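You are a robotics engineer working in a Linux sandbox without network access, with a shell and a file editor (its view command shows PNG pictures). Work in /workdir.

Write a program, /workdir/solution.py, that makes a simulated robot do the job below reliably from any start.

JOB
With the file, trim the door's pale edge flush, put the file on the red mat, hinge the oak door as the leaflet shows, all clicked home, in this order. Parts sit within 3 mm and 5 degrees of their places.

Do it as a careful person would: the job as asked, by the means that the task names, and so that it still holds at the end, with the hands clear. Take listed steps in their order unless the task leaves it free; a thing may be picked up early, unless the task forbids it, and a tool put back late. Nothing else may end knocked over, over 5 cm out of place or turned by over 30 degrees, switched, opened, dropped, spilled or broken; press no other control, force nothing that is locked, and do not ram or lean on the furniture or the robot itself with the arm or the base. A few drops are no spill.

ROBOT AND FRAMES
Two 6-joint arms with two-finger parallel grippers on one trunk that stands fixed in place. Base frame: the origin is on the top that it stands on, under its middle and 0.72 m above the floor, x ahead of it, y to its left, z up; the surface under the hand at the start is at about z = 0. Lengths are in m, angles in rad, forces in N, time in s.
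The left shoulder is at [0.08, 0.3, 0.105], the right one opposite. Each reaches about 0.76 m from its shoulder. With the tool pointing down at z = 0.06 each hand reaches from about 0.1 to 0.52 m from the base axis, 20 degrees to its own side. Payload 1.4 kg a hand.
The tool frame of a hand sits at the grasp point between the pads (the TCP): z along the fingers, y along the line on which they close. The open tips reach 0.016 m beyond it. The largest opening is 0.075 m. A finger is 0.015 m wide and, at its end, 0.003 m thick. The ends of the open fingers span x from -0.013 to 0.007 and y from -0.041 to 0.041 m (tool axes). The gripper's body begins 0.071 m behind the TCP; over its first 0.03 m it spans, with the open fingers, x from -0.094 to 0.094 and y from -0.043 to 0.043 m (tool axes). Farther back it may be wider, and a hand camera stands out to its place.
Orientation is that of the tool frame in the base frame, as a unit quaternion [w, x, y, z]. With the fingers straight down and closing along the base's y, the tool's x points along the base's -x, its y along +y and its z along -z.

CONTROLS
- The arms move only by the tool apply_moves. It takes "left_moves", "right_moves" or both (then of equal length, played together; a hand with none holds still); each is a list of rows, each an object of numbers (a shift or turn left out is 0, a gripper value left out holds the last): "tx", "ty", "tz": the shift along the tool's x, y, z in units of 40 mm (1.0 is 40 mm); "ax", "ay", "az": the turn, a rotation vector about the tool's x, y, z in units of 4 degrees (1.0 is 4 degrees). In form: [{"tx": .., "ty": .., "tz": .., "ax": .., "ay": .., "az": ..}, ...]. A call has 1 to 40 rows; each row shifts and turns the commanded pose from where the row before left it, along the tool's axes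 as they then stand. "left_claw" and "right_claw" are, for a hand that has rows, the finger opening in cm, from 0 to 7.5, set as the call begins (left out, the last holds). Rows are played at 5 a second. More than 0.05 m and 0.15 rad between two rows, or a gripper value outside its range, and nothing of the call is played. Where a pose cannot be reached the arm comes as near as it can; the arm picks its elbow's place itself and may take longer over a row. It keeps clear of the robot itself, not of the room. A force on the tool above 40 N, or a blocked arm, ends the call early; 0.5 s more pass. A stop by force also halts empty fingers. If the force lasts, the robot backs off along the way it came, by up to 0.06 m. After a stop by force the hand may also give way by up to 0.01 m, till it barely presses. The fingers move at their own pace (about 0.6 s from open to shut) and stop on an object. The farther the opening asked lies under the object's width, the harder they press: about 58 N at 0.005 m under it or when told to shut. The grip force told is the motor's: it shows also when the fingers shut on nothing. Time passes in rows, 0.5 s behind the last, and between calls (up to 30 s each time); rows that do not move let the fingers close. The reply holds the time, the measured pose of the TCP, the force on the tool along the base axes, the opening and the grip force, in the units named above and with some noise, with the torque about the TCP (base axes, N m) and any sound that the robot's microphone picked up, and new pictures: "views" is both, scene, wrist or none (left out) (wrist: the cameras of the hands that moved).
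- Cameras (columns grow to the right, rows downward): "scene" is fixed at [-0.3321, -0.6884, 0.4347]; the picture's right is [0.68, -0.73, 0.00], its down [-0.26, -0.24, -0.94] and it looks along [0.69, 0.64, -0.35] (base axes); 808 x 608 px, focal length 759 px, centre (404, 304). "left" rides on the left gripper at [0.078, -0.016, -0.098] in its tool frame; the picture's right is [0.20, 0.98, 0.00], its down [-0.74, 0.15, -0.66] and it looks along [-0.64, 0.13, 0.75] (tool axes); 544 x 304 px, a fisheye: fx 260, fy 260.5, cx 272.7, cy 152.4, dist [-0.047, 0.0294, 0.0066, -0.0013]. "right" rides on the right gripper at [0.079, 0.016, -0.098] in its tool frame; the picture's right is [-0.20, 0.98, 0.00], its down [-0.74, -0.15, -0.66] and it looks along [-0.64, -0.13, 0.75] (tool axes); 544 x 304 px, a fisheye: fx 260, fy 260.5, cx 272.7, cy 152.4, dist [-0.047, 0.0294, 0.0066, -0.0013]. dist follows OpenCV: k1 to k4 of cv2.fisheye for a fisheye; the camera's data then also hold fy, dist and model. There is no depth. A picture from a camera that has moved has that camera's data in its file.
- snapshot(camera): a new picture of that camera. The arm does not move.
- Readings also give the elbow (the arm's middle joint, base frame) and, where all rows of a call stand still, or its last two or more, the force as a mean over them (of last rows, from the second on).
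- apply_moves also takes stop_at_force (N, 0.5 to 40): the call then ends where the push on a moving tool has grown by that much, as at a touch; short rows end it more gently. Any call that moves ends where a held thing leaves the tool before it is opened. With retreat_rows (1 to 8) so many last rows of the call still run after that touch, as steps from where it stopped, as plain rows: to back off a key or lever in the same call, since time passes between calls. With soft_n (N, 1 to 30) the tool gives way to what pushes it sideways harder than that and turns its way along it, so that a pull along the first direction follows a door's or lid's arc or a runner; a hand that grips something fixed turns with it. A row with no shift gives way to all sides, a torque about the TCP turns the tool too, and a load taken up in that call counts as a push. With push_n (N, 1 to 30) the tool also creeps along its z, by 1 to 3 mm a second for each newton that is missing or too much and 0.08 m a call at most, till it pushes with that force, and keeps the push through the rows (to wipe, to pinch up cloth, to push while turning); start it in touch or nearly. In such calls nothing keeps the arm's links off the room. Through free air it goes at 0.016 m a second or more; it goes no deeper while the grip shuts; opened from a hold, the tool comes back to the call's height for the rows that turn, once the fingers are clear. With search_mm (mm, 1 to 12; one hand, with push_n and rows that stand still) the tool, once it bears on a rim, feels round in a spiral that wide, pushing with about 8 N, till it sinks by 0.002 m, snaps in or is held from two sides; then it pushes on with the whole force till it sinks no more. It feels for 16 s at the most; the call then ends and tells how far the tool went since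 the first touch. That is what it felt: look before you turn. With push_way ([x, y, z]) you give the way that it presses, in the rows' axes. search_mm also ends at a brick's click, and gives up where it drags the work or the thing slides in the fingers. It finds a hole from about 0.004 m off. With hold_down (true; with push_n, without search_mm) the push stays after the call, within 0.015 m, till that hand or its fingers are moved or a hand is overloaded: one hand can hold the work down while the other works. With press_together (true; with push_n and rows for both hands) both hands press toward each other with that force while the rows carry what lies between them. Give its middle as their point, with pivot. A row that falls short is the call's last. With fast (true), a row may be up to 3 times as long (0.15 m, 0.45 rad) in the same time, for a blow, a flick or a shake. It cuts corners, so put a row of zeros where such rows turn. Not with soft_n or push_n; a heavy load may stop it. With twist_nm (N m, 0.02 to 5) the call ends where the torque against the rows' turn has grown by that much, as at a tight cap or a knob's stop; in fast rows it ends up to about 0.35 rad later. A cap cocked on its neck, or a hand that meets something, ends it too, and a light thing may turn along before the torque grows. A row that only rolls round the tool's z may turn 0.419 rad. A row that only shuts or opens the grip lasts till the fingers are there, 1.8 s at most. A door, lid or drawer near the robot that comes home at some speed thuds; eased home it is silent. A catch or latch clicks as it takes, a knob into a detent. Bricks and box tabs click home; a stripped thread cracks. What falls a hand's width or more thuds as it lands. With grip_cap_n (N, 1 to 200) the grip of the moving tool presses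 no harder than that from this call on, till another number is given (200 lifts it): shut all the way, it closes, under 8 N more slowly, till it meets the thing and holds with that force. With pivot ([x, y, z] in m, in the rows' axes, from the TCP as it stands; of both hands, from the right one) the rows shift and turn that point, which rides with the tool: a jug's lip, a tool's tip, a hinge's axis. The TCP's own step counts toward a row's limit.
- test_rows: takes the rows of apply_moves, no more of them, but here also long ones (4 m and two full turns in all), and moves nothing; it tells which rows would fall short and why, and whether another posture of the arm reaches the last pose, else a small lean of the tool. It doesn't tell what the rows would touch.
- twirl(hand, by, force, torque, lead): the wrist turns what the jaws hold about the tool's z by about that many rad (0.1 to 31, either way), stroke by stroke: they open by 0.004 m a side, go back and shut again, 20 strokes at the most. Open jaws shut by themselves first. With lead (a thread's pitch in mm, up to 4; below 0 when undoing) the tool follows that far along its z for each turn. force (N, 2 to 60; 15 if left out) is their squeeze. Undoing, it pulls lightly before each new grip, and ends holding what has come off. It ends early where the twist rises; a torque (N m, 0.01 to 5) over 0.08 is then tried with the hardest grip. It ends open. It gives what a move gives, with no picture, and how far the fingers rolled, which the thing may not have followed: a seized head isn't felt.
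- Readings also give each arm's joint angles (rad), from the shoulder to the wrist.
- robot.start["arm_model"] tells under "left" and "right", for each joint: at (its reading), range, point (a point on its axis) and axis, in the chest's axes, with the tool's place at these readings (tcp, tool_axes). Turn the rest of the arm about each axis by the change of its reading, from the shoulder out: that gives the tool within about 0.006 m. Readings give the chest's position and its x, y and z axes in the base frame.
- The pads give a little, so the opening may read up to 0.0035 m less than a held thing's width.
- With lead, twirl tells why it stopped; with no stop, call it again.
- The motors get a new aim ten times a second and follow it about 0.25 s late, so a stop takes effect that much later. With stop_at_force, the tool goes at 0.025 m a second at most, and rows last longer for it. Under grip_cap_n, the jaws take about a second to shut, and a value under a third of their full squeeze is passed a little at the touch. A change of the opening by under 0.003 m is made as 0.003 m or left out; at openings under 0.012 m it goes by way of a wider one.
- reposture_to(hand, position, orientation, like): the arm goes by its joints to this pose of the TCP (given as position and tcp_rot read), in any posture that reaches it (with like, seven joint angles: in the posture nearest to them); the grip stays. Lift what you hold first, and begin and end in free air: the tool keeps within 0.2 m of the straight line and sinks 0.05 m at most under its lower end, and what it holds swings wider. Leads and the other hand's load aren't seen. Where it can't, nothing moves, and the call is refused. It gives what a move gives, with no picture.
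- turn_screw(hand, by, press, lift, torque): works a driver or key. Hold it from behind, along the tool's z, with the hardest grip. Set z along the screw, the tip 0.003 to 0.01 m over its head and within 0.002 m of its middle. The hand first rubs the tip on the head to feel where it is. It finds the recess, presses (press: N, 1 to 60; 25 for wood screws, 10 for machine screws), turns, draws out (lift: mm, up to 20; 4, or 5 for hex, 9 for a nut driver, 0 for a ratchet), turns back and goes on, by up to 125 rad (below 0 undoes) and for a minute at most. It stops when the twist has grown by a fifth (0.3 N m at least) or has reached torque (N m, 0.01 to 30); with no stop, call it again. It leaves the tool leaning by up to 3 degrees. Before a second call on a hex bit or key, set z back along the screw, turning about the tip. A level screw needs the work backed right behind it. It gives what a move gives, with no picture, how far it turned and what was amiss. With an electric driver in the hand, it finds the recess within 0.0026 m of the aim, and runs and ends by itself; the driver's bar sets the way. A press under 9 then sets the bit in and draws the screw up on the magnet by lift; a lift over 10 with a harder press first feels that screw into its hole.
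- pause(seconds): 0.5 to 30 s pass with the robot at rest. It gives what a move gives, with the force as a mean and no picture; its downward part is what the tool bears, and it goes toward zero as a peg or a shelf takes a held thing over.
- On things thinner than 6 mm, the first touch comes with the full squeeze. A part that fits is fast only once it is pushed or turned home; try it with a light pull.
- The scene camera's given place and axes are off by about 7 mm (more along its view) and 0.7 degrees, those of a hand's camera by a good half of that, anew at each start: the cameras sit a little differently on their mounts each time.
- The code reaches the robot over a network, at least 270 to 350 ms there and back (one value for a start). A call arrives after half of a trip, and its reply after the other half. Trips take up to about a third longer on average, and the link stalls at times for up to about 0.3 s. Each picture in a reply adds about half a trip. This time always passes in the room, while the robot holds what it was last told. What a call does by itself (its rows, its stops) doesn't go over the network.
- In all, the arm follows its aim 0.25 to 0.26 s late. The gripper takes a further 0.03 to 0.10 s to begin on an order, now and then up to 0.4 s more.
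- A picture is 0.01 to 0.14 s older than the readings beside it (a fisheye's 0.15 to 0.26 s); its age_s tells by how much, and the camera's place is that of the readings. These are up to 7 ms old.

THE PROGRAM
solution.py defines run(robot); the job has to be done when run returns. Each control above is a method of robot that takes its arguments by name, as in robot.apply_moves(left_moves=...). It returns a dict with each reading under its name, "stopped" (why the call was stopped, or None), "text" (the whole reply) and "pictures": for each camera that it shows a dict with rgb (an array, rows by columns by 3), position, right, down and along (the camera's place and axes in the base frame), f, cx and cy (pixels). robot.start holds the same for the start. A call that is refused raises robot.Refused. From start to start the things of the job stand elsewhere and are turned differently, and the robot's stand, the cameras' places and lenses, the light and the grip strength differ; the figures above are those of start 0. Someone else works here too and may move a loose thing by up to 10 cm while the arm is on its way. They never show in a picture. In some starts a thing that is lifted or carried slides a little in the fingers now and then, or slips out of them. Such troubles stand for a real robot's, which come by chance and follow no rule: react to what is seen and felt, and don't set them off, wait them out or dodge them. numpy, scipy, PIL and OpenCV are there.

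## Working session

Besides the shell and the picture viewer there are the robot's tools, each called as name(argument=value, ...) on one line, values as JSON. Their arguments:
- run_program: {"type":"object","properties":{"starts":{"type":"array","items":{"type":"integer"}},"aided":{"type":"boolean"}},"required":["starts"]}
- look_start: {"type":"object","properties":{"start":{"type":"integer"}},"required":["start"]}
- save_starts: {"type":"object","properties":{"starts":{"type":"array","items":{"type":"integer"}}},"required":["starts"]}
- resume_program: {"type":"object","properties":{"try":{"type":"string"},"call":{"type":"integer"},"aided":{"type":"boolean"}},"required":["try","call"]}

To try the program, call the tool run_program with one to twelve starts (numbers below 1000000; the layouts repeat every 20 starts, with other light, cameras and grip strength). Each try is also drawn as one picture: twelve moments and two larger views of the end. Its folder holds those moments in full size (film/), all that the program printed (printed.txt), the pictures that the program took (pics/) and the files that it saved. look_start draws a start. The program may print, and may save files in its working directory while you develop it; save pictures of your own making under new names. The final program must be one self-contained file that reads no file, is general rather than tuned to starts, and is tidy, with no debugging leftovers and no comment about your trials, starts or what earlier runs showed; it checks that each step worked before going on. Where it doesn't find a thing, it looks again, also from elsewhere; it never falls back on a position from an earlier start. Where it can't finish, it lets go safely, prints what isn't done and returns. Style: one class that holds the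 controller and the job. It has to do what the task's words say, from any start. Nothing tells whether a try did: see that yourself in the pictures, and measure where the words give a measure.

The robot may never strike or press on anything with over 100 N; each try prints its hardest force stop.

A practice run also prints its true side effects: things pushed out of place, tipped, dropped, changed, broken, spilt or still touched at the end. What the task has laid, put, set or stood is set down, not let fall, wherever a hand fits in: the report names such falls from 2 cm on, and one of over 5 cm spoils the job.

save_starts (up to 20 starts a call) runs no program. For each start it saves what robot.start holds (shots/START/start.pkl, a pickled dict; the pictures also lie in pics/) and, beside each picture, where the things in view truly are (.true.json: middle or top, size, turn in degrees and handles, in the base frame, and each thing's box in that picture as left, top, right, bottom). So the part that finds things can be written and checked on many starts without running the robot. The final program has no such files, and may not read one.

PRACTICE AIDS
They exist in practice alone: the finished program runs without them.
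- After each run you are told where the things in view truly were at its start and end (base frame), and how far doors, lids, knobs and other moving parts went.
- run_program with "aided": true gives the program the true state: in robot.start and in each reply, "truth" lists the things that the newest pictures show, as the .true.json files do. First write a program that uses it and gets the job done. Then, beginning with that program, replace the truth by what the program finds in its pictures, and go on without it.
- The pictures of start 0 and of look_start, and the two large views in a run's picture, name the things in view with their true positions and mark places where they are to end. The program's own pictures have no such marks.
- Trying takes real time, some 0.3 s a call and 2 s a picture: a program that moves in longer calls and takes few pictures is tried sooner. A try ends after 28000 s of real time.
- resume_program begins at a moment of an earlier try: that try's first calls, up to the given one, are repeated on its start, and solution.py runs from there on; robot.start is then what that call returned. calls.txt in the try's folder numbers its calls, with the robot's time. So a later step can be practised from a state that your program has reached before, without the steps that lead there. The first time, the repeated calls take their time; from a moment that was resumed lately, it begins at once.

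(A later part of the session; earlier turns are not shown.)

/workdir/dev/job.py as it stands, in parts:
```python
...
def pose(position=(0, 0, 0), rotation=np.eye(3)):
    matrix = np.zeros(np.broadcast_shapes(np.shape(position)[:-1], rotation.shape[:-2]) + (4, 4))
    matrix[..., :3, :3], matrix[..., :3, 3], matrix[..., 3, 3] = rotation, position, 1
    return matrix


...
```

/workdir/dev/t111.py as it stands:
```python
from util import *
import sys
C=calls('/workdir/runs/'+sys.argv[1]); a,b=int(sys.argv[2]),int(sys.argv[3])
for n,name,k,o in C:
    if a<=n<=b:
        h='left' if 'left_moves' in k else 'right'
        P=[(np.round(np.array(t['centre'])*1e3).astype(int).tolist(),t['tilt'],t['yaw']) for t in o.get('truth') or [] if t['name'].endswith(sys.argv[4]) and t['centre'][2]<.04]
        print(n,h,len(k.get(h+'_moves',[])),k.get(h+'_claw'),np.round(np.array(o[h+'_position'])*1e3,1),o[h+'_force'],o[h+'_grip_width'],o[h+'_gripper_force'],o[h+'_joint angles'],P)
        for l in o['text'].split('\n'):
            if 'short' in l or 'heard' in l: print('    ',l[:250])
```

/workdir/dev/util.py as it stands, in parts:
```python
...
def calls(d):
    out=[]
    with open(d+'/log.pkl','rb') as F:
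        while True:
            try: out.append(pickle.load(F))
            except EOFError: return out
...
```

```bash
cd /workdir; grep -n '!!' runs/044_start320/trace.txt | grep -v snap | cut -c1-260; grep -h "!! stopped" runs/04[34]*/trace.txt runs/03[67]*/trace.txt | cut -c1-120 | sed 's/^[0-9]* //; s/row [0-9]*/row N/' | sort | uniq -c; grep -l "left the tool" runs/04[34]*/trace.txt runs/03[67]*/trace.txt; python dev/t111.py 044_start320 43 47 file | cut -c1-250; cat dev/src/47_room.py | sed -n 1,150p
```

```text
15:45 !! stopped in row 5 (right hand): the held thing left the tool; the commanded pose is now the measured one
      6 !! stopped in row N (left hand): the force on the tool passed its limit at 40 N (the readings are from after the sto
      4 !! stopped in row N (left hand): the held thing left the tool; the commanded pose is now the measured one
      1 !! stopped in row N (right hand): the arm was blocked; the commanded pose is now the measured one
      3 !! stopped in row N (right hand): the held thing left the tool; the commanded pose is now the measured one
runs/043_start304/trace.txt
runs/044_start320/trace.txt
runs/036_start212/trace.txt
runs/036_start218/trace.txt
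runs/037_start170/trace.txt
runs/037_start74/trace.txt
43 right 5 0.0 [ 278.5 -349.    38.9] [-1.0, 0.5, -0.1] 0.0225 58.2 [-0.286, -0.22, 0.0, 2.354, 0.785, 1.307, -0.747] [([319, -326, 28], 1, 30.0)]
44 right 6 None [ 279.5 -348.5   61.8] [-0.4, 0.9, -2.9] 0.0225 57.8 [-0.284, -0.253, 0.0, 2.285, 0.876, 1.306, -0.744] []
45 right 36 None [ 325.8 -349.2  184.5] [-0.8, -0.3, -1.9] 0.0 44.7 [-0.236, -0.098, 0.0, 1.672, 1.304, 1.316, -0.698] [([338, -328, 28], 2, 32.0)]
46 right 3 None [ 325.9 -349.4  184.5] [0.4, -0.6, 0.0] 0.0 44.6 [-0.237, -0.098, 0.0, 1.672, 1.304, 1.316, -0.698] [([338, -328, 28], 2, 32.0)]
47 right 5 4.5 [ 325.9 -349.4  184.5] [0.0, 0.2, 0.1] 0.0451 0.1 [-0.237, -0.098, 0.0, 1.672, 1.304, 1.316, -0.698] [([338, -328, 28], 2, 32.0)]
    # ------------------------------------------------------------------ keeping clear of things

    def ground(self, without=None):
        """The heights of the floor and of the known things that lie on it."""
        things = np.zeros_like(self.floor)
        solids = [apply(part.pose, solid.corners) for part in self.parts for solid in part.shape.solids
                  if part is not without and part.in_hand is None]
        for corners in sorted(solids, key=lambda corners: corners[:, 2].max()):
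            draw_level(things, corners[:, :2], corners[:, 2].max())
        return np.maximum(self.floor, things)

    def room(self, without=None, margin=1):
        """Height maps of all that stands on the table: a tight and a loose one for poses, and one for routes.

        The tight one keeps that margin (mm) round the things on the ground; below 0 the fingers may brush them.
        """
        ground, (tall, feet) = self.ground(without), np.zeros((2,) + MAP_SIZE, np.float32)
        leaflets = np.arange(MAP_SIZE[0]) / 1000 + MAP_CORNER[0] - BOARD_HALF[0] + 0.002
        tall += np.clip(2.7 * leaflets, 0, 0.3)[:, None]
        tall[:, round(1000 * (WALL_Y - MAP_CORNER[1])):] = 0.6
        for hand in HANDS:
            draw_level(tall, rectangle(-0.035, 0.035, 0.095), 0.004, self.foot(hand)[:2])
            draw_level(tall, circle(0.051), 0.3, self.foot(hand)[:2])
            draw_level(feet, rectangle(-0.045, 0.045, 0.113), 0.075, self.foot(hand)[:2])
        draw_level(tall, circle(0.055), 0.5, inverse(self.board)[:2, 3])
        maps = [np.maximum(widened(ground, cells), widened(tall, more)) for cells, more in ((margin, 7), (4, 10), (12, 0))]
        return maps[:2] + [np.maximum(maps[2], feet)]

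    def way_up(self, tools):
        """The way in which each tool pose is left: up, and slanting outward next to an arm's foot."""
        offsets = (tools[..., None, :3, 3] - [self.foot(hand) for hand in HANDS]) * (1, 1, 0)
        offsets[..., 1] -= np.clip(offsets[..., 1], -0.075, 0.075)
        return EZ + (unit(offsets) * np.clip((0.085 - length(offsets)) / 0.03, 0, 1)[..., None]).sum(-2)

    def backed_off(self, tools, distance):
        """The tool poses taken that far away, as nearly on their way up as the planes of the fingers allow."""
        way, closing = self.way_up(tools), tools[..., :3, 1]
        return shifted(tools, distance * unit(way - (way * closing).sum(-1, keepdims=True) * closing))

    def gripper_points(self, tools, openings):
        openings = np.asarray(openings)[..., None, None]
        return apply(tools, self.gripper.points + openings / 2 * self.gripper.sides[:, None] * EY)

    def elbow_room(self, hand, joints, openings):
        """How far the hand stays from the limit that the robot keeps round itself, and from the other arm."""
        arm = self.arms[hand]
        mirror = np.array([1, np.sign(arm.points[0, 1]), 1])
        balls = np.vstack([HAND_BALLS, FINGER_BALLS, FINGER_BALLS * (1, -1, 1, 1)])
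        sides = np.repeat((0, 0.5, -0.5), (len(HAND_BALLS), len(FINGER_BALLS), len(FINGER_BALLS)))[:, None] * EY
        middles = apply(self.chain(arm, joints)[0], (balls[:, :3] + np.asarray(openings)[..., None, None] * sides) * mirror)
        other = middles - arm.points[0] * (1, -1, 0)
        gaps = length(other - np.minimum(other[..., 2:], 0.35) * EZ) - np.interp(other[..., 2], (0.02, 0.1), (0.04, 0.075))
        middles[..., 1] = np.abs(middles[..., 1])
        for ball in BODY_BALLS:
            gaps = np.minimum(gaps, length(middles - ball[:3]) - ball[3])
        return (gaps - balls[:, 3]).min(-1)

    def pose_costs(self, hand, tools, openings, room, margin=0.0):
        """How awkward each tool pose is; infinite where it is out of reach or has less than margin under it."""
        costs, openings = np.full(len(tools), np.inf), np.broadcast_to(openings, len(tools))
        for first in range(0, len(tools), 4000):
            joints = self.solve(hand, tools[first:first + 4000], 0)
            some = np.flatnonzero(self.slack(hand, joints) > 0.05)
            some, joints = first + some, joints[some]
            above = self.backed_off(tools[some], 0.03)
            raised = self.solve(hand, above, 0)
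            slack = np.minimum(self.slack(hand, joints), self.slack(hand, raised) + 0.03).clip(0.01)
            points = self.gripper_points(tools[some], openings[some]) - np.outer(self.gripper.margins, EZ)
            tight, loose = (gap_under(heights, points) - margin for heights in room[:2])
            free = self.elbow_room(hand, joints, openings[some])
            near = (free > 0) & (free < 0.03) & (tight > 0)
            for stage in (joints + raised) / 2, raised:
                free[near] = np.minimum(free[near], self.elbow_room(hand, stage[near], openings[some][near]))
            tight = np.minimum(tight, gap_under(room[0], points + (above - tools[some])[:, None, :3, 3]) + 0.01)
            lean = np.degrees(np.arccos(-tools[some, 2, 2].clip(-1, 1)))
            cost = 0.06 / slack + (lean / 45) ** 2 + 0.15 * joints[:, 5] ** 2 + 2 * np.clip(1 - free / 0.025, 0, 1)
            cost += np.clip(-loose / 0.002, 0, 1) + np.clip(1 - tight / 0.0015, 0, 1)
            costs[some] = np.where((tight > 0) & (free > 0) & (slack > 0.05), cost, np.inf)
        for other, tool in self.shunned:
            apart = length(tools[:, :3, 3] - tool[:3, 3]) / 0.03 + (3 - (tools * tool)[:, :3, :3].sum((1, 2))) / 0.15
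            costs += 6 * np.clip(1 - apart, 0, 1) * (other == hand)
        return costs

    def route(self, hand, stations, claw, heights, margin):
        """Joint readings through these stations, raised so that margin stays under the gripper and what it holds."""
        arm = self.arms[hand]
        path = np.vstack([np.linspace(first, second, int(np.abs(second - first).max() / 0.07) + 2)
                          for first, second in zip(stations, stations[1:])])
        tools = self.true_chain(hand, path)[0]
        points = self.gripper_points(tools, claw)
        if arm.held is not None:
            points = np.concatenate([points, apply(tools @ arm.held.in_hand, arm.held.shape.outline)], 1)
        lifts = np.clip(margin - gap_under(heights, points), 0, None)
        path = self.solve(hand, shifted(tools, cv2.dilate(lifts[:, None], np.ones((3, 1))) * EZ))
        path[:, 3] -= np.clip(path[:, 3] - arm.limits[3, 1] + 0.03, 0, 0.12)
        ways = np.vstack([np.linspace(stations[0], path[0], 4), path, np.linspace(path[-1], stations[-1], 4)])
        slack, free = self.slack(hand, ways), self.elbow_room(hand, ways, claw)
        fits = slack.min() > min(slack[0] - 0.005, 0.01) and free.min() > min(free[[0, -1]].min() - 0.002, 0.004)
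        return np.vstack([path, stations[-1]]) if fits and lifts.max() < 0.14 else None

    def travel(self, hand, target, claw=None):
        """Takes the tool to target over all that is in its way, after the other hand has made room; a picture comes with it."""
        arm, other = self.arms[hand], HANDS[hand == "left"]
        if not self.arms[other].parked and not self.park(other):
            return False
        path = self.find_route(hand, target, claw)
        if path is None and arm.held is None and not arm.parked and self.park(hand):
            path = self.find_route(hand, target, claw)
        if path is None:
            return False
        if claw is not None and claw < self.opening(hand) - 0.005 and self.elbow_room(hand, path, 0.075).min() < 0.02:
            self.send(hand, [], 1, rest=4, claw=claw)
        return self.take_route(hand, path, claw=claw, picture=True)

    def find_route(self, hand, target, claw=None):
        """Joint readings that lead to target, as directly and with as much room as there is; None if none do."""
        arm, heights = self.arms[hand], self.room()[2]
        arm.local, claw = np.eye(4), self.opening(hand) if claw is None else claw
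        here, there = self.read_joints(hand), self.solve(hand, target)
        middle = self.solve(hand, tool_pose(self.foot(hand) + (0.26, 0, 0.14), 0, 15))
        middle[0] = (here[0] + there[0]) / 2
        out, back = (np.r_[np.clip(0.5 * joints[0], -0.5, 0.5), joints[1:]] for joints in (here, there))
        ends = np.array([self.tool(hand), target])
        wide, astern = (self.solve(hand, tools) for tools in (shifted(ends, (0.07, 0, 0.035)), ends @ pose(-0.06 * EZ)))
        for stations in ((), wide, [middle], (wide[0], middle), (middle, wide[1]), (out, middle, back), astern,
                         (astern[0], middle), (middle, astern[1])):
            for margin in (0.05, 0.025, 0.008) if arm.held is None else (0.022, 0.008):
                path = self.route(hand, (here, *stations, there), claw, heights, margin)
                if path is not None:
                    return path
        return None

    def take_route(self, hand, path, **options):
        """Follows a route, and keeps the part of it that was gone as a way back."""
        arm, here = self.arms[hand], self.read_joints(hand)
        done = self.follow(hand, path, 0.045, rest=2, **options)
        arm.aim = arm.aim - (0.35 * self.astray(hand) if done else 0)
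        arm.parked = False
        arm.ways_back = [np.vstack([path[:length(path - self.read_joints(hand)).argmin()][::-1], here])] + arm.ways_back[:2]
        return done

    def park(self, hand):
        """Takes the hand out of the way; where no route leads there, it first goes back the way it came."""
        arm, side = self.arms[hand], 1 if hand == "left" else -1
        for way_back in arm.ways_back + [None]:
            path = self.find_route(hand, tool_pose(self.foot(hand) + (0.22, side * 0.12, 0.18), side * 20, 18))
            arm.parked = path is not None and self.take_route(hand, path)
            if arm.parked or way_back is None:
                return arm.parked
            self.follow(hand, way_back, 0.045, rest=2)
```

```bash
cd /workdir/dev; cat > t122.py <<'E'
from util import *
import glob,sys
from scipy.spatial.transform import Rotation as R
for d in sorted(sum([glob.glob(f'/workdir/runs/{r}_*') for r in sys.argv[1:]],[])):
    C=calls(d); prev=None; out={}
    for n,name,k,o in C:
        if name=='apply_moves' and prev is not None:
            h='left' if 'left_moves' in k else 'right'
            w=prev[h+'_grip_width']
            if prev[h+'_gripper_force']>20 and w>.005:
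                q=prev[h+'_tcp_rot']; T=pose(np.array(prev[h+'_position']),R.from_quat(q[1:]+q[:1]).as_matrix()); z=[]
                for r in k[h+'_moves']:
                    T=T@pose(np.array([r.get(a,0) for a in('tx','ty','tz')])*.04,R.from_rotvec(np.radians(4)*np.array([r.get(a,0) for a in('ax','ay','az')])).as_matrix()); z.append(T[2,3])
                kind='file' if .02<w<.024 else 'part'
                out.setdefault(kind,[]).append((n,len(z),int(max(z)*1e3),int(sum(np.array(z)>.085))))
                if 'left the tool' in o['text']: print('   SLIP',kind,n,np.round(z,3)[:26],[l[:50] for l in o['text'].split('\n') if 'left the tool' in l])
        if 'left_position' in o: prev=o
    print(d[-12:],'file',[x for x in out.get('file',[]) if x[2]>85],'| parts max z',sorted([x[2] for x in out.get('part',[])])[-6:])
E
python t122.py 044 043 037 036 | cut -c1-260
```

```text
036_start203 file [(43, 29, 112, 18), (83, 5, 87, 1), (93, 5, 90, 1), (106, 5, 96, 2), (107, 26, 86, 10)] | parts max z []
036_start206 file [(44, 22, 118, 11), (53, 4, 87, 1), (63, 4, 89, 1), (64, 7, 86, 1), (73, 5, 92, 2), (74, 7, 88, 4), (84, 5, 95, 2), (85, 8, 89, 1), (94, 5, 98, 2), (107, 6, 105, 3), (108, 23, 92, 15)] | parts max z [122, 126, 131, 135, 153, 161]
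036_start207 file [(46, 20, 124, 10), (55, 5, 93, 2), (65, 5, 98, 2), (66, 7, 88, 3), (75, 6, 101, 3), (76, 7, 88, 3), (85, 6, 105, 3), (86, 8, 89, 4), (95, 6, 111, 4), (96, 9, 92, 6), (109, 6, 110, 4), (110, 23, 117, 18)] | parts max z [119, 120, 120, 121, 12
036_start209 file [(44, 38, 213, 34), (53, 4, 89, 1), (54, 10, 88, 7), (63, 5, 94, 2), (64, 9, 91, 6), (73, 5, 99, 2), (74, 8, 92, 5), (83, 5, 102, 3), (84, 7, 92, 4), (93, 6, 105, 3), (94, 7, 92, 4), (106, 6, 107, 4), (107, 28, 97, 21)] | parts max z [136, 13
   SLIP part 199 [0.07 0.08 0.08 0.09 0.1  0.1  0.11 0.12 0.12 0.13 0.13 0.13 0.13 0.14 0.14 0.14 0.13 0.13 0.13 0.12 0.12 0.12 0.13 0.13 0.12 0.11] ['stopped in row 16 (left hand): the held thing left']
036_start212 file [(46, 25, 117, 13), (56, 4, 90, 1), (66, 4, 93, 2), (67, 7, 86, 4), (76, 5, 95, 2), (77, 7, 88, 4), (87, 5, 98, 2), (88, 8, 88, 1), (97, 5, 103, 3), (98, 8, 89, 2), (110, 5, 107, 3), (111, 25, 116, 20)] | parts max z [127, 134, 134, 135, 136,
036_start215 file [(46, 22, 122, 13), (55, 4, 93, 2), (56, 10, 89, 6), (65, 5, 101, 3), (66, 7, 118, 3), (76, 6, 104, 3), (77, 7, 91, 4), (82, 36, 86, 6), (83, 36, 88, 9), (84, 36, 87, 6), (85, 36, 87, 6), (86, 6, 105, 3), (87, 8, 88, 3), (92, 36, 86, 3), (96,
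036_start216 file [(46, 21, 123, 12), (55, 4, 90, 1), (56, 11, 118, 8), (65, 5, 94, 2), (66, 7, 90, 4), (75, 5, 98, 2), (76, 7, 88, 3), (85, 5, 101, 3), (86, 8, 88, 3), (95, 5, 106, 3), (96, 8, 89, 4), (108, 6, 111, 4), (109, 23, 93, 15)] | parts max z [120, 1
   SLIP file 78 [0.11 0.11 0.11 0.11 0.11 0.11 0.1  0.1  0.1  0.1  0.1  0.1  0.1  0.1  0.1  0.08 0.09 0.07 0.07 0.07 0.06 0.06 0.06] ['stopped in row 16 (right hand): the held thing lef']
036_start218 file [(46, 28, 126, 18), (56, 4, 99, 2), (57, 7, 91, 4), (60, 12, 86, 1), (61, 12, 86, 2), (62, 36, 88, 12), (63, 36, 87, 6), (64, 36, 89, 12), (65, 36, 89, 12), (66, 5, 103, 3), (67, 10, 93, 7), (70, 12, 89, 4), (71, 12, 90, 5), (72, 36, 93, 15),
036_start230 file [(49, 17, 87, 1), (58, 6, 101, 3), (68, 6, 106, 3), (78, 7, 111, 4), (88, 7, 116, 4), (98, 7, 121, 5), (107, 36, 86, 6), (111, 8, 127, 6), (112, 22, 90, 13)] | parts max z [115, 116, 117, 119, 120, 133]
036_start234 file [(46, 35, 119, 28), (59, 10, 111, 5), (69, 4, 91, 1), (70, 7, 90, 4), (79, 4, 96, 2), (80, 10, 90, 7), (89, 5, 100, 3), (90, 7, 95, 4), (99, 5, 103, 3), (100, 7, 95, 4), (112, 6, 107, 4), (113, 28, 103, 22)] | parts max z [137, 137, 137, 144,
036_start237 file [(42, 34, 118, 23), (54, 3, 88, 1), (55, 10, 92, 7), (64, 4, 93, 2), (65, 6, 95, 3), (74, 4, 94, 2), (75, 7, 93, 4), (84, 4, 98, 2), (85, 7, 95, 4), (94, 5, 101, 3), (95, 8, 93, 5), (107, 5, 104, 3), (108, 32, 155, 27)] | parts max z [119, 12
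036_start239 file [(45, 30, 116, 15), (77, 4, 87, 1), (87, 5, 89, 1), (97, 5, 91, 2), (110, 5, 97, 2), (111, 26, 106, 11)] | parts max z [128, 135, 135, 135, 135, 143]
   SLIP file 138 [0.04 0.05 0.06 0.07 0.07 0.07 0.07] ['stopped in row 7 (right hand): the held thing left']
037_start170 file [(45, 16, 92, 4), (54, 6, 102, 3), (64, 6, 104, 3), (65, 16, 87, 1), (75, 5, 104, 3), (76, 16, 93, 13), (85, 6, 112, 4), (86, 9, 88, 1), (88, 19, 101, 12), (103, 19, 93, 8), (107, 12, 87, 2), (108, 12, 90, 4), (109, 36, 90, 12), (110, 36, 90,
037_start203 file [(46, 29, 112, 18), (75, 5, 87, 1), (85, 5, 89, 1), (95, 5, 90, 1), (108, 5, 94, 2)] | parts max z [120, 120, 125, 137, 140, 140]
037_start215 file [(46, 24, 116, 15), (55, 4, 93, 2), (56, 11, 90, 8), (65, 5, 101, 3), (66, 7, 92, 4), (75, 5, 104, 3), (76, 7, 91, 4), (85, 6, 107, 4), (86, 8, 90, 5), (91, 36, 87, 6), (92, 36, 87, 6), (93, 36, 86, 3), (94, 36, 86, 3), (95, 6, 110, 4), (96, 
037_start237 file [(40, 34, 118, 23), (52, 3, 88, 1), (53, 9, 93, 6), (62, 3, 92, 1), (63, 7, 98, 4), (73, 4, 92, 2), (74, 14, 95, 11), (83, 5, 100, 3), (84, 7, 97, 4), (93, 5, 102, 3), (94, 7, 95, 4), (106, 5, 106, 3), (107, 28, 101, 22)] | parts max z [134, 
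037_start240 file [(43, 37, 205, 31), (53, 7, 86, 3), (62, 4, 89, 1), (63, 10, 89, 7), (72, 5, 94, 2), (73, 8, 88, 5), (82, 5, 98, 2), (83, 7, 88, 4), (92, 5, 100, 3), (93, 37, 106, 33), (102, 4, 96, 2), (103, 39, 170, 33)] | parts max z [128, 128, 140, 142, 1
037_start241 file [(46, 38, 217, 33), (55, 4, 87, 1), (56, 9, 86, 3), (65, 4, 91, 1), (66, 9, 90, 6), (75, 5, 96, 2), (76, 7, 91, 4), (85, 5, 99, 2), (86, 7, 91, 4), (95, 5, 103, 3), (96, 7, 91, 4), (108, 6, 110, 4), (109, 27, 92, 18)] | parts max z [118, 123,
037_start242 file [(53, 5, 92, 2), (63, 6, 99, 3), (73, 6, 101, 3), (83, 6, 104, 3), (93, 6, 105, 3), (94, 9, 86, 1), (107, 5, 105, 3), (108, 21, 95, 12)] | parts max z [127, 137, 138, 152, 152, 159]
037_start244 file [(44, 22, 127, 14), (53, 4, 97, 2), (54, 9, 91, 6), (63, 5, 103, 3), (64, 7, 94, 4), (67, 12, 86, 2), (68, 12, 86, 1), (70, 36, 86, 3), (71, 36, 86, 3), (72, 36, 86, 3), (73, 5, 107, 3), (74, 7, 93, 4), (77, 12, 88, 3), (78, 12, 87, 2), (79, 
037_start248 file [(44, 32, 114, 20), (57, 4, 90, 1), (58, 9, 87, 2), (60, 26, 126, 15), (74, 30, 121, 21), (83, 4, 87, 1), (84, 7, 87, 4), (93, 4, 89, 1), (94, 6, 87, 2), (103, 5, 93, 2), (104, 7, 88, 2), (113, 5, 95, 2), (126, 5, 99, 2), (127, 28, 122, 19)] 
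037_start251 file [(42, 30, 113, 16), (74, 5, 86, 1), (84, 4, 88, 1), (94, 5, 91, 2), (107, 4, 94, 2), (108, 30, 134, 25)] | parts max z [134, 134, 135, 151, 153, 154]
037_start253 file [(47, 25, 120, 13), (57, 4, 93, 2), (58, 8, 87, 3), (67, 5, 96, 2), (68, 7, 88, 3), (69, 21, 101, 13), (82, 24, 93, 15), (91, 5, 96, 2), (92, 7, 87, 1), (101, 5, 103, 3), (102, 8, 88, 1), (104, 24, 97, 16), (118, 25, 101, 16), (127, 6, 105, 3
   SLIP part 177 [0.08 0.08 0.08 0.08 0.09 0.09 0.1  0.1  0.1  0.11 0.11 0.11 0.11 0.11 0.11 0.11 0.11 0.11 0.11 0.11 0.11 0.1  0.1  0.1 ] ['stopped in row 6 (left hand): the held thing left ']
/037_start74 file [(48, 32, 119, 14), (60, 3, 86, 1), (61, 8, 115, 5), (70, 4, 88, 1), (71, 7, 89, 4), (80, 4, 91, 1), (81, 8, 92, 5), (91, 4, 97, 2), (92, 7, 92, 4), (101, 4, 94, 2), (102, 8, 90, 5), (103, 3, 86, 3), (104, 25, 109, 20), (119, 28, 108, 26), (1
043_start300 file [(43, 36, 219, 31), (53, 7, 87, 4), (62, 4, 89, 1), (63, 10, 88, 7), (72, 5, 95, 2), (73, 8, 89, 5), (82, 5, 97, 2), (83, 7, 90, 4), (92, 5, 99, 3), (93, 8, 91, 5), (105, 5, 103, 3), (106, 27, 99, 21)] | parts max z [125, 125, 128, 128, 144, 
043_start301 file [(46, 38, 220, 33), (56, 9, 88, 6), (65, 4, 89, 1), (66, 10, 125, 7), (75, 5, 94, 2), (76, 7, 91, 4), (85, 5, 97, 2), (86, 7, 92, 4), (95, 5, 102, 3), (96, 8, 91, 5), (108, 6, 107, 4), (109, 28, 94, 19)] | parts max z [126, 127, 129, 130, 140
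043_start302 file [(56, 5, 93, 2), (59, 19, 102, 11), (76, 18, 92, 4), (85, 6, 96, 2), (95, 6, 100, 3), (105, 6, 105, 3), (106, 8, 87, 1), (115, 6, 109, 3), (116, 9, 90, 2), (128, 6, 114, 4), (129, 21, 94, 12)] | parts max z [119, 120, 128, 146, 147, 147]
   SLIP part 264 [0.04 0.05 0.06 0.06 0.06 0.06 0.06 0.06 0.06 0.06 0.06 0.06 0.07 0.07 0.07 0.07 0.06 0.04 0.04 0.04] ['stopped in row 17 (left hand): the held thing left']
   SLIP part 280 [0.06 0.05 0.05 0.05 0.05 0.05 0.05 0.06 0.06 0.06 0.06 0.06 0.06 0.06 0.06 0.06 0.06 0.06 0.06 0.07 0.07 0.07 0.07 0.07 0.07 0.07] ['stopped in row 23 (left hand): the held thing left']
043_start304 file [(44, 22, 127, 15), (53, 4, 96, 2), (54, 9, 93, 6), (63, 5, 101, 3), (64, 7, 96, 4), (73, 5, 105, 3), (74, 7, 96, 4), (83, 5, 107, 3), (84, 7, 94, 4), (93, 6, 111, 4), (94, 8, 93, 5), (106, 6, 115, 4), (107, 24, 98, 18)] | parts max z [124, 1
043_start305 file [(44, 17, 90, 9), (53, 5, 102, 3), (54, 7, 89, 4), (57, 12, 86, 1), (58, 12, 87, 2), (59, 36, 86, 6), (60, 36, 87, 6), (61, 36, 86, 3), (63, 6, 106, 4), (64, 7, 91, 4), (67, 12, 89, 4), (68, 12, 89, 4), (69, 36, 89, 12), (70, 36, 89, 12), (71
043_start306 file [(43, 20, 120, 7), (52, 4, 87, 1), (62, 5, 91, 1), (72, 5, 93, 2), (82, 5, 96, 2), (92, 5, 99, 2), (105, 5, 103, 3), (106, 23, 108, 8)] | parts max z [122, 123, 128, 131, 153, 161]
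043_start310 file [(50, 17, 87, 3), (71, 17, 88, 4), (93, 17, 86, 1), (111, 17, 91, 4), (113, 18, 91, 3), (132, 17, 88, 3), (135, 19, 93, 9), (157, 17, 87, 2), (175, 23, 90, 9), (212, 6, 91, 3), (213, 16, 86, 1), (234, 16, 91, 2), (236, 18, 91, 7)] | parts max
043_start311 file [(44, 30, 115, 15), (47, 38, 172, 32), (61, 31, 115, 17), (74, 8, 110, 2), (103, 4, 87, 1), (113, 5, 90, 1), (126, 5, 94, 2), (127, 29, 125, 22)] | parts max z [119, 126, 127, 128, 133, 150]
043_start312 file [(41, 25, 116, 11), (50, 4, 86, 1), (60, 4, 89, 1), (70, 5, 91, 2), (80, 5, 94, 2), (81, 7, 87, 2), (90, 5, 99, 2), (91, 8, 86, 1), (103, 5, 103, 3), (104, 25, 106, 19)] | parts max z [133, 135, 135, 135, 151, 153]
043_start313 file [(46, 25, 120, 13), (55, 3, 86, 1), (56, 7, 88, 4), (65, 4, 89, 1), (66, 7, 90, 4), (75, 4, 90, 1), (76, 8, 91, 5), (85, 4, 93, 2), (86, 17, 109, 14), (95, 4, 97, 2), (96, 20, 109, 17), (108, 5, 104, 3), (109, 25, 123, 20)] | parts max z [128
043_start315 file [(42, 21, 122, 11), (51, 4, 88, 1), (52, 7, 88, 4), (61, 4, 91, 1), (62, 7, 89, 4), (71, 4, 92, 1), (72, 8, 88, 4), (81, 4, 94, 2), (82, 8, 90, 5), (91, 4, 94, 2), (92, 9, 92, 6), (94, 21, 120, 16), (110, 24, 102, 19), (122, 6, 112, 4), (123,
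043_start318 file [(46, 28, 126, 18), (55, 4, 96, 2), (56, 6, 92, 3), (65, 5, 99, 3), (66, 11, 95, 8), (69, 12, 88, 4), (70, 12, 86, 2), (71, 36, 86, 6), (72, 36, 87, 6), (73, 36, 86, 6), (74, 34, 86, 3), (75, 5, 105, 3), (76, 7, 95, 4), (79, 12, 87, 2), (81, 
   SLIP file 45 [0.06 0.1  0.14 0.17 0.21 0.22 0.22 0.22 0.22 0.21 0.21 0.2  0.19 0.18 0.17 0.15 0.14 0.13 0.11 0.11 0.11 0.11 0.12 0.12 0.12 0.12] ['stopped in row 5 (right hand): the held thing left']
044_start320 file [(45, 36, 219, 31), (59, 32, 149, 28), (68, 4, 87, 1), (69, 7, 86, 4), (78, 4, 90, 1), (79, 10, 87, 7), (88, 5, 95, 2), (89, 7, 89, 4), (98, 5, 98, 2), (99, 7, 90, 4), (108, 5, 102, 3), (109, 8, 91, 5), (121, 6, 106, 4), (122, 27, 92, 8)] | p
044_start322 file [(55, 5, 91, 1), (65, 6, 96, 2), (76, 6, 106, 3), (77, 7, 87, 1), (86, 6, 106, 3), (87, 8, 89, 4), (89, 19, 102, 12), (105, 20, 92, 7), (110, 12, 86, 1), (111, 36, 86, 3), (115, 6, 113, 4), (116, 9, 90, 3), (118, 22, 101, 15), (133, 21, 92, 7
044_start323 file [(42, 29, 113, 18), (62, 5, 88, 1), (72, 5, 89, 1), (82, 5, 91, 1), (92, 5, 94, 2), (105, 5, 99, 2)] | parts max z [122, 126, 126, 129, 141, 146]
044_start325 file [(44, 17, 91, 10), (53, 5, 101, 3), (54, 7, 90, 4), (63, 6, 106, 4), (64, 7, 93, 4), (67, 12, 88, 3), (68, 12, 87, 2), (69, 36, 86, 3), (73, 6, 108, 4), (74, 7, 93, 4), (77, 12, 86, 1), (79, 36, 86, 6), (83, 6, 111, 4), (84, 8, 96, 5), (87, 1
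044_start327 file [(46, 20, 123, 9), (55, 5, 93, 2), (56, 8, 86, 5), (65, 5, 97, 2), (66, 7, 89, 3), (75, 6, 102, 3), (76, 7, 87, 2), (85, 6, 105, 3), (86, 23, 106, 20), (87, 3, 90, 3), (96, 5, 106, 3), (97, 9, 91, 6), (109, 6, 114, 4), (110, 22, 107, 16)] | p
044_start328 file [(46, 32, 114, 19), (59, 9, 88, 5), (68, 4, 86, 1), (78, 4, 87, 1), (79, 7, 88, 2), (88, 4, 89, 1), (89, 7, 86, 1), (98, 4, 91, 1), (99, 8, 86, 1), (112, 5, 96, 2), (113, 32, 148, 27)] | parts max z [125, 125, 133, 137, 147, 153]
044_start329 file [(42, 36, 210, 32), (51, 4, 88, 1), (52, 9, 89, 6), (61, 4, 90, 1), (62, 9, 90, 6), (71, 4, 94, 2), (72, 8, 91, 5), (81, 5, 97, 2), (82, 7, 92, 4), (91, 5, 100, 3), (92, 8, 90, 5), (104, 5, 103, 3), (105, 27, 93, 20)] | parts max z [127, 127,
044_start330 file [(54, 6, 102, 3), (64, 6, 106, 3), (65, 7, 86, 1), (74, 7, 112, 4), (75, 8, 86, 1), (81, 36, 86, 3), (82, 36, 87, 6), (83, 36, 88, 6), (84, 7, 117, 4), (85, 8, 87, 1), (89, 12, 87, 2), (90, 36, 87, 6), (91, 36, 87, 6), (92, 36, 88, 6), (93, 3
044_start334 file [(46, 32, 116, 14), (58, 3, 86, 1), (59, 9, 90, 6), (68, 3, 87, 1), (69, 7, 119, 4), (78, 4, 90, 1), (79, 8, 90, 5), (88, 4, 95, 2), (89, 7, 92, 4), (98, 4, 97, 2), (99, 7, 91, 4), (111, 4, 99, 2), (112, 26, 100, 20)] | parts max z [127, 137,
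044_start337 file [(45, 34, 119, 24), (57, 3, 88, 1), (58, 10, 90, 7), (67, 4, 93, 2), (68, 7, 92, 4), (77, 4, 96, 2), (78, 7, 93, 4), (87, 5, 99, 3), (88, 7, 91, 4), (97, 5, 100, 3), (98, 7, 92, 4), (110, 5, 104, 3), (111, 31, 159, 26)] | parts max z [134, 14
044_start339 file [(46, 30, 116, 15), (58, 4, 86, 1), (59, 8, 86, 1), (68, 5, 90, 1), (78, 5, 92, 2), (88, 4, 91, 1), (89, 7, 86, 1), (91, 27, 97, 18), (104, 28, 100, 22), (113, 5, 95, 2), (126, 5, 99, 2), (127, 28, 124, 23)] | parts max z [121, 126, 127, 135,
044_start350 file [(46, 17, 89, 2), (55, 6, 101, 3), (65, 6, 105, 3), (75, 7, 112, 4), (78, 20, 89, 6), (94, 18, 92, 7), (103, 6, 112, 4), (113, 7, 119, 5), (114, 7, 93, 4), (116, 3, 92, 3), (128, 7, 123, 5), (129, 21, 90, 9)] | parts max z [111, 115, 117, 119
```

```bash
cd /workdir/dev; python - <<'E'
from util import *
for run,ns in (('044_start320',(45,)),('036_start218',(78,)),('037_start170',(138,))):
  C=calls('/workdir/runs/'+run)
  for n,name,k,o in C:
    if n in ns: print(run,n,o['stopped'],'|',o['text'][:330].replace('\n',' / '))
    if o.get('stopped') and n not in ns: print('  other',run,n,o['stopped'])
    if 'force' in (o.get('text') or '')[:200] and 'limit' in o['text']: print(n,o['text'][:200])
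E
cd ..; grep -n "stop" runs/044_start320/calls.txt | head; ls runs/044_start320 | grep -v "^v[0-9]"; grep -n "40 N" runs/04[34]*/trace.txt | cut -c1-150
```

```text
044_start320 45 stopped in row 5 (right hand): the held thing left the tool; the commanded pose is now the measured one | time: 278.2 / left_position: [0.2891, 0.4221, 0.1817] / left_tcp_rot: [0.164, -0.174, 0.971, 0.024] / left_force: [0.4, 1.2, 0.0] / left_ft_torque: [0.03, -0.01, 0.0] / left_grip_width: 0.075 / left_gripper_force: 0.1 / left_joint angles: [-0.504, -0.162, 0.0, 1.742, 1.232, 1.511, -0.141] / left_elbow: [0.04, 0.2892, 0.3659] / right_position: [0.
  other 044_start320 207 stopped in row 4 (left hand): the force on the tool passed its limit at 40 N (the readings are from after the stop); the commanded pose is now the measured one
207 time: 935.6
left_position: [0.3327, -0.0835, 0.0755]
left_tcp_rot: [0.122, 0.495, 0.855, -0.092]
left_force: [0.0, -0.3, 0.7]
left_ft_torque: [0.0, -0.04, 0.0]
left_grip_width: 0.0113
left_gripper_for
036_start218 78 stopped in row 16 (right hand): the held thing left the tool; the commanded pose is now the measured one | time: 422.3 / left_position: [0.2539, 0.4259, 0.1778] / left_tcp_rot: [0.013, -0.178, 0.983, 0.048] / left_force: [0.1, 0.5, -0.4] / left_ft_torque: [0.0, -0.01, -0.03] / left_grip_width: 0.075 / left_gripper_force: 0.1 / left_joint angles: [-0.489, -0.026, 0.0, 1.637, 1.475, 1.655, -0.134] / left_elbow: [0.0719, 0.3059, 0.369] / right_position: 
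037_start170 138 stopped in row 7 (right hand): the held thing left the tool; the commanded pose is now the measured one | time: 616.3 / left_position: [0.2772, 0.409, 0.178] / left_tcp_rot: [0.141, -0.19, 0.971, 0.002] / left_force: [-0.3, -0.6, -0.2] / left_mean force: [0.03, 0.29, 0.13] / left_ft_torque: [0.0, 0.01, 0.04] / left_grip_width: 0.0749 / left_gripper_force: 0.0 / left_joint angles: [-0.503, -0.173, 0.0, 1.761, 1.281, 1.489, -0.105] / left_elbow: [0.037
calls.txt
ck_hinge.pkl
ck_p143.pkl
ck_p159.pkl
ck_p172.pkl
ck_p192.pkl
ck_p211.pkl
ck_p224.pkl
ck_p227.pkl
ck_p247.pkl
ck_p260.pkl
ck_p273.pkl
ck_p289.pkl
ck_p309.pkl
ck_p319.pkl
ck_p337.pkl
ck_p348.pkl
ck_trim.pkl
film
film.png
log.pkl
pics
printed.txt
prof
solution.py
trace.txt
runs/043_start300/trace.txt:143:248 !! stopped in row 5 (left hand): the force on the tool passed its limit at 40 N (the readings are from after the s
runs/044_start320/trace.txt:123:207 !! stopped in row 4 (left hand): the force on the tool passed its limit at 40 N (the readings are from after the s
```

```bash
cd /workdir; cat dev/src/45_moves.py; sed -n 1,133p dev/src/40_arms.py
```

```text
    # ------------------------------------------------------------------ moves

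    def send(self, hand, aims, step, rest=0, claw=None, picture=False, **options):
        """Leads the arm's aim through these joint angles; tells whether all rows ran."""
        arm = self.arms[hand]
        poses = [self.chain(arm, arm.aim)[0]]
        for arm.aim in aims:
            twist = twist_between(poses[-1], self.chain(arm, arm.aim)[0])
            count = int(np.ceil(max(length(twist[:3]) / step, length(twist[3:]) / 0.14, 1e-6)))
            poses += list(nudged(poses[-1], np.outer(np.arange(1, count + 1) / count, twist)))
        poses = np.array(poses + poses[-1:] * rest)
        twists = twist_between(np.eye(4), inverse(poses[:-1]) @ poses[1:])
        rows = [dict(zip(("tx", "ty", "tz", "ax", "ay", "az"), row)) for row in (twists / ROW_UNITS).round(5).tolist()]
        if claw is not None:
            options[hand + "_claw"] = float(np.clip(claw * 100, 0, 7.5))
        for first in range(0, len(rows), 40):
            views = "wrist" if picture and first + 40 >= len(rows) else "none"
            before = self.read_joints(hand)
            self.reading = self.robot.apply_moves(**{hand + "_moves": rows[first:first + 40]}, views=views, **options)
            arm.play = np.clip(arm.play + before[0] - self.read_joints(hand)[0], -PLAY, PLAY)
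            self.listen(self.reading)
            short = re.search(r"\(row (\d+):.*?short by ([\d.]+) m and ([\d.]+) rad", self.reading["text"])
            if self.reading["stopped"]:
                arm.aim = self.read_joints(hand)
                return False
            if short:
                row = first + int(short[1]) - 1
                sizes = length(twists[row].reshape(2, 3))
                missed = min(np.max(np.array(short.groups()[1:], float) / (sizes + 1e-4)), 1)
                arm.aim = self.unchain(arm, poses[row] @ nudged(np.eye(4), twists[row] * (1 - missed)))
                return False
        return True

    def listen(self, reply):
        self.clicked |= bool(re.search(r"heard:.*(snap|click)", reply["text"]))

    def torques(self, hand, joints, spot=PINCH, forces=0):
        """What the joints need to carry the held thing and to make these forces at the tool's spot."""
        held = self.arms[hand].held
        tools, points, axes = self.true_chain(hand, joints)
        forces = forces + EZ * (WEIGHTS[held.shape.name] if held else 0)
        return (np.cross(axes, apply(tools, spot)[..., None, :] - points) @ forces[..., None])[..., 0]

    def astray(self, hand):
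        """After a free move: how much farther the aim lies from the joints than friction and load explain."""
        arm, joints = self.arms[hand], self.read_joints(hand)
        return arm.aim - joints - arm.side * TRAIL - self.torques(hand, joints) / STIFFNESS

    def follow(self, hand, path, step, **options):
        """Takes the arm through free air along these joint readings, leading each joint by its friction."""
        arm, here, aims = self.arms[hand], self.read_joints(hand), []
        side, rest = (0, 0) if arm.side is None else (arm.side, self.astray(hand))
        play = arm.play
        for there in path:
            share = np.clip((there - here) / np.radians(0.1), -1, 1)
            side, play = side * (1 - abs(share)) + share, play * (1 - abs(share[0])) - share[0] * PLAY
            rest = rest * np.clip(1.3 - np.abs(there - here).max() / 0.05, 0, 1)
            aims.append(there + side * TRAIL + rest + np.eye(6)[0] * (arm.play - play))
            here = there
        done = self.send(hand, aims + self.torques(hand, np.array(path)) / STIFFNESS, step, **options)
        arm.strain, arm.side = 0.0, side if done else None
        return done

    def move(self, hand, *targets, step=0.03, **options):
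        """Straight moves from target to target."""
        path = self.solve(hand, np.array(targets))
        return self.slack(hand, path).min() > 0 and self.follow(hand, path, step, **options)

    def swing(self, hand, *stations, **options):
        """A move by the joints, through the joint readings of stations."""
        path, here = [], self.read_joints(hand)
        for there in stations:
            count = int(np.ceil(max(np.abs(there - here).max() / 0.09, 1)))
            path += list(np.linspace(here, there, count + 1)[1:])
            here = there
        return self.follow(hand, path, 0.045, **options)

    def press(self, hand, spot, targets, forces, **options):
        """A row for each tool pose and force: the joints' give makes that force at the tool's spot."""
        joints = self.solve(hand, targets)
        if self.slack(hand, joints).min() < 0:
            return False
        torques = self.torques(hand, joints, spot, forces).reshape(-1, 6)
        strains = torques * np.r_[0, GIVE, 0]
        self.arms[hand].strain, self.arms[hand].side = strains[-1], None
        return self.send(hand, joints + torques / STIFFNESS + strains, 0.03, **options)

    def settle(self, hand, target, within=0.0005, tries=5):
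        """Works the tool to target against the joints' friction; tells by how much it misses."""
        for attempt in range(tries + 1):
            miss = twist_between(self.tool(hand), target)
            off = max(length(miss[:3]), 0.04 * length(miss[3:]))
            if off < within or attempt == tries or not self.move(hand, target):
                return off


class DoorJob:
    """The controller of both arms and the job that they do."""

    def __init__(self, robot):
        self.robot = robot
        self.reading = robot.start
        self.random = np.random.default_rng(0)
        self.board = np.eye(4)
        self.arms = {hand: self.make_arm(hand) for hand in HANDS}
        for hand, arm in self.arms.items():
            arm.aim = self.read_joints(hand)
        self.shapes, self.gripper, self.floor = make_shapes(), make_gripper(), make_floor()
        self.file_place = laid_file(np.array([(0, MAT_Y, 0)]), np.array([30.0]), self.floor)[0]
        self.parts, self.shunned, self.clicked = [], [], False

    # ------------------------------------------------------------------ the arms

    def make_arm(self, hand):
        """An arm's nominal chain with all joints at zero, and the errors that pictures will tell.

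        They are: its base's shift (3), joint offsets (6), joint sag (4), the camera's turn (3), its base's lean (2).
        """
        start = self.robot.start
        model, used = start["arm_model"][hand], [0, 1, 3, 4, 5, 6]
        chest = pose(start["chest position"], squared_up(np.array(start["chest axes"]).T))
        spread = np.r_[0.02, 0.02, 0.002, [0.03, 0.02, 0.03, 0.03, 0.03, 0.03], 0.4 * SAG, [0.007] * 3, 0.005, 0.008]
        arm = Record(used=used, limits=np.array(model["range"])[used],
                     points=apply(chest, np.array(model["point"])[used]),
                     axes=unit(np.array(model["axis"])[used]) @ chest[:3, :3].T,
                     tool=chest @ pose(model["tcp"], squared_up(np.array(model["tool_axes"]).T)),
                     mount=inverse(self.read_pose(hand)) @ make_view(start["pictures"][hand]).frame,
                     errors=np.r_[np.zeros(9), SAG, np.zeros(4), -0.015], doubt=np.diag(spread ** 2),
                     local=np.eye(4), play=0.0, strain=0.0, side=None, tips=[], ways_back=[], sighted=False,
                     parked=False, held=None)
        arm.tool, arm.points, arm.axes = self.chain(arm, -np.array(model["at"])[used])
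        return arm

    def read_pose(self, hand):
        w, x, y, z = self.reading[hand + "_tcp_rot"]
        return pose(self.reading[hand + "_position"], Rotation.from_quat([x, y, z, w]).as_matrix())

    def read_joints(self, hand):
        """The joint angles, sharpened by the tool's pose, which is told more finely."""
        arm = self.arms[hand]
        joints = np.array(self.reading[hand + "_joint angles"])[arm.used]
        tool, points, axes = self.chain(arm, joints)
        slopes = np.vstack([np.cross(axes, tool[:3, 3] - points).T / 1e-4, axes.T / 1e-3, np.eye(6) / 1e-3])
        miss = twist_between(tool, self.read_pose(hand)) / np.repeat([1e-4, 1e-3], 3)
        return joints + np.linalg.lstsq(slopes, np.r_[miss, np.zeros(6)], rcond=None)[0]

    def opening(self, hand):
        return self.reading[hand + "_grip_width"]

    @staticmethod
    def chain(arm, joints):
        """The tool's pose and the joints' points and axes in the base frame."""
        rotations = turn(arm.axes * joints[..., None])
        frames = pose(arm.points - (rotations @ arm.points[..., None])[..., 0], rotations)
        for i in range(1, 6):
            frames[..., i, :, :] = frames[..., i - 1, :, :] @ frames[..., i, :, :]
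        points, axes = ((frames[..., :3, :3] @ vectors[..., None])[..., 0] for vectors in (arm.points, arm.axes))
        return frames[..., 5, :, :] @ arm.tool, points + frames[..., :3, 3], axes

    @staticmethod
    def unchain(arm, tool):
        """The joint angles for a tool pose in the base frame: elbow up, the wrist ahead of the base."""
        base, shoulder, elbow, hand = arm.points[:4]
        wrist = np.array([arm.points[5, 0], base[1], arm.points[5, 2]])
        motion, mirror = tool @ inverse(arm.tool), np.diag([1, np.sign(base[1]), 1])
        way = (apply(motion, wrist) - base) @ mirror
        bearing = np.arctan2(way[..., 1], way[..., 0])
        rest = turn_about(EZ, -np.degrees(bearing)) @ mirror @ motion[..., :3, :3] @ mirror
        pitch = np.arctan2(-rest[..., 0, 1], -rest[..., 2, 1]) % (2 * np.pi)
        out = np.hypot(way[..., 0], way[..., 1]) + base[0] - shoulder[0] - length(wrist - hand) * np.sin(pitch)
        up = way[..., 2] + base[2] - shoulder[2] - length(wrist - hand) * np.cos(pitch)
        upper, fore = length(elbow - shoulder), length(hand - elbow)
        bend = np.arccos(np.clip((out ** 2 + up ** 2 - upper ** 2 - fore ** 2) / (2 * upper * fore), -1, 1))
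        lean = np.arctan2(out, up) - np.arctan2(fore * np.sin(bend), upper + fore * np.cos(bend))
        bend = bend - np.arctan2(hand[0] - elbow[0], hand[2] - elbow[2])
        return np.stack([-bearing, lean, bend, pitch - lean - bend, np.arccos(np.clip(rest[..., 1, 1], -1, 1)),
                         np.arctan2(-rest[..., 1, 0], rest[..., 1, 2])], -1)

    def loads(self, arm, joints):
        """Gravity's torque on each joint."""
        tool, points, axes = self.chain(arm, joints)
        ends = np.concatenate([points[..., 2:5, :], points[..., 4:, :]], -2)
        ends[..., 4, :] += 0.04 * tool[..., :3, 2]
        carried = np.triu(np.ones((6, 5)), -1) * LINK_MASSES
        levers = carried @ (points[..., 1:, :] + ends) / 2 - carried.sum(1)[:, None] * points
        return -9.81 * (axes[..., 0] * levers[..., 1] - axes[..., 1] * levers[..., 0])

    def true_chain(self, hand, joints):
        """Like chain, but with the arm's errors, in the board's frame."""
        arm = self.arms[hand]
        bent = joints + arm.errors[3:9] + np.r_[0, arm.errors[9:13], 0] * self.loads(arm, joints)
        tool, points, axes = self.chain(arm, bent + np.eye(6)[0] * arm.play)
        frame = self.base_frame(hand)
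        return frame @ tool, apply(frame, points), axes @ frame[:3, :3].T

    def base_frame(self, hand):
        arm = self.arms[hand]
        lean = pose(arm.points[0], turn(np.r_[arm.errors[16:], 0])) @ pose(-arm.points[0])
        return shifted(inverse(self.board) @ lean, arm.errors[:3])

    def foot(self, hand):
        """Where the arm stands on the table."""
        return apply(self.base_frame(hand), self.arms[hand].points[0]) * (1, 1, 0)

    def tool(self, hand):
        """Where the tool truly is: the arm's model, and what the last picture added to it."""
        arm = self.arms[hand]
        return self.true_chain(hand, self.read_joints(hand) - arm.strain)[0] @ arm.local

    def mount(self, hand):
        arm = self.arms[hand]
        return pose(TIP, turn(arm.errors[13:16])) @ pose(-TIP) @ arm.mount

    def solve(self, hand, target, rounds=3):
        """The joint readings that bring the tool to target; slack tells whether the arm can take them."""
        arm, back = self.arms[hand], inverse(self.base_frame(hand))
        wanted = self.unchain(arm, back @ target @ inverse(arm.local))
        joints = wanted - arm.errors[3:9]
        for _ in range(rounds):
            change = wanted - self.unchain(arm, back @ self.true_chain(hand, joints)[0])
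            joints = joints + np.clip(change, -0.05, 0.05) * (wanted[..., 2:3] > 0.3)
        return joints

    def slack(self, hand, joints):
        """The angle left to the nearest joint limit, or to a stretched elbow."""
        limits = self.arms[hand].limits
        return np.minimum(np.minimum(joints - limits[:, 0], limits[:, 1] - joints).min(-1), joints[..., 2] - 0.4)
```

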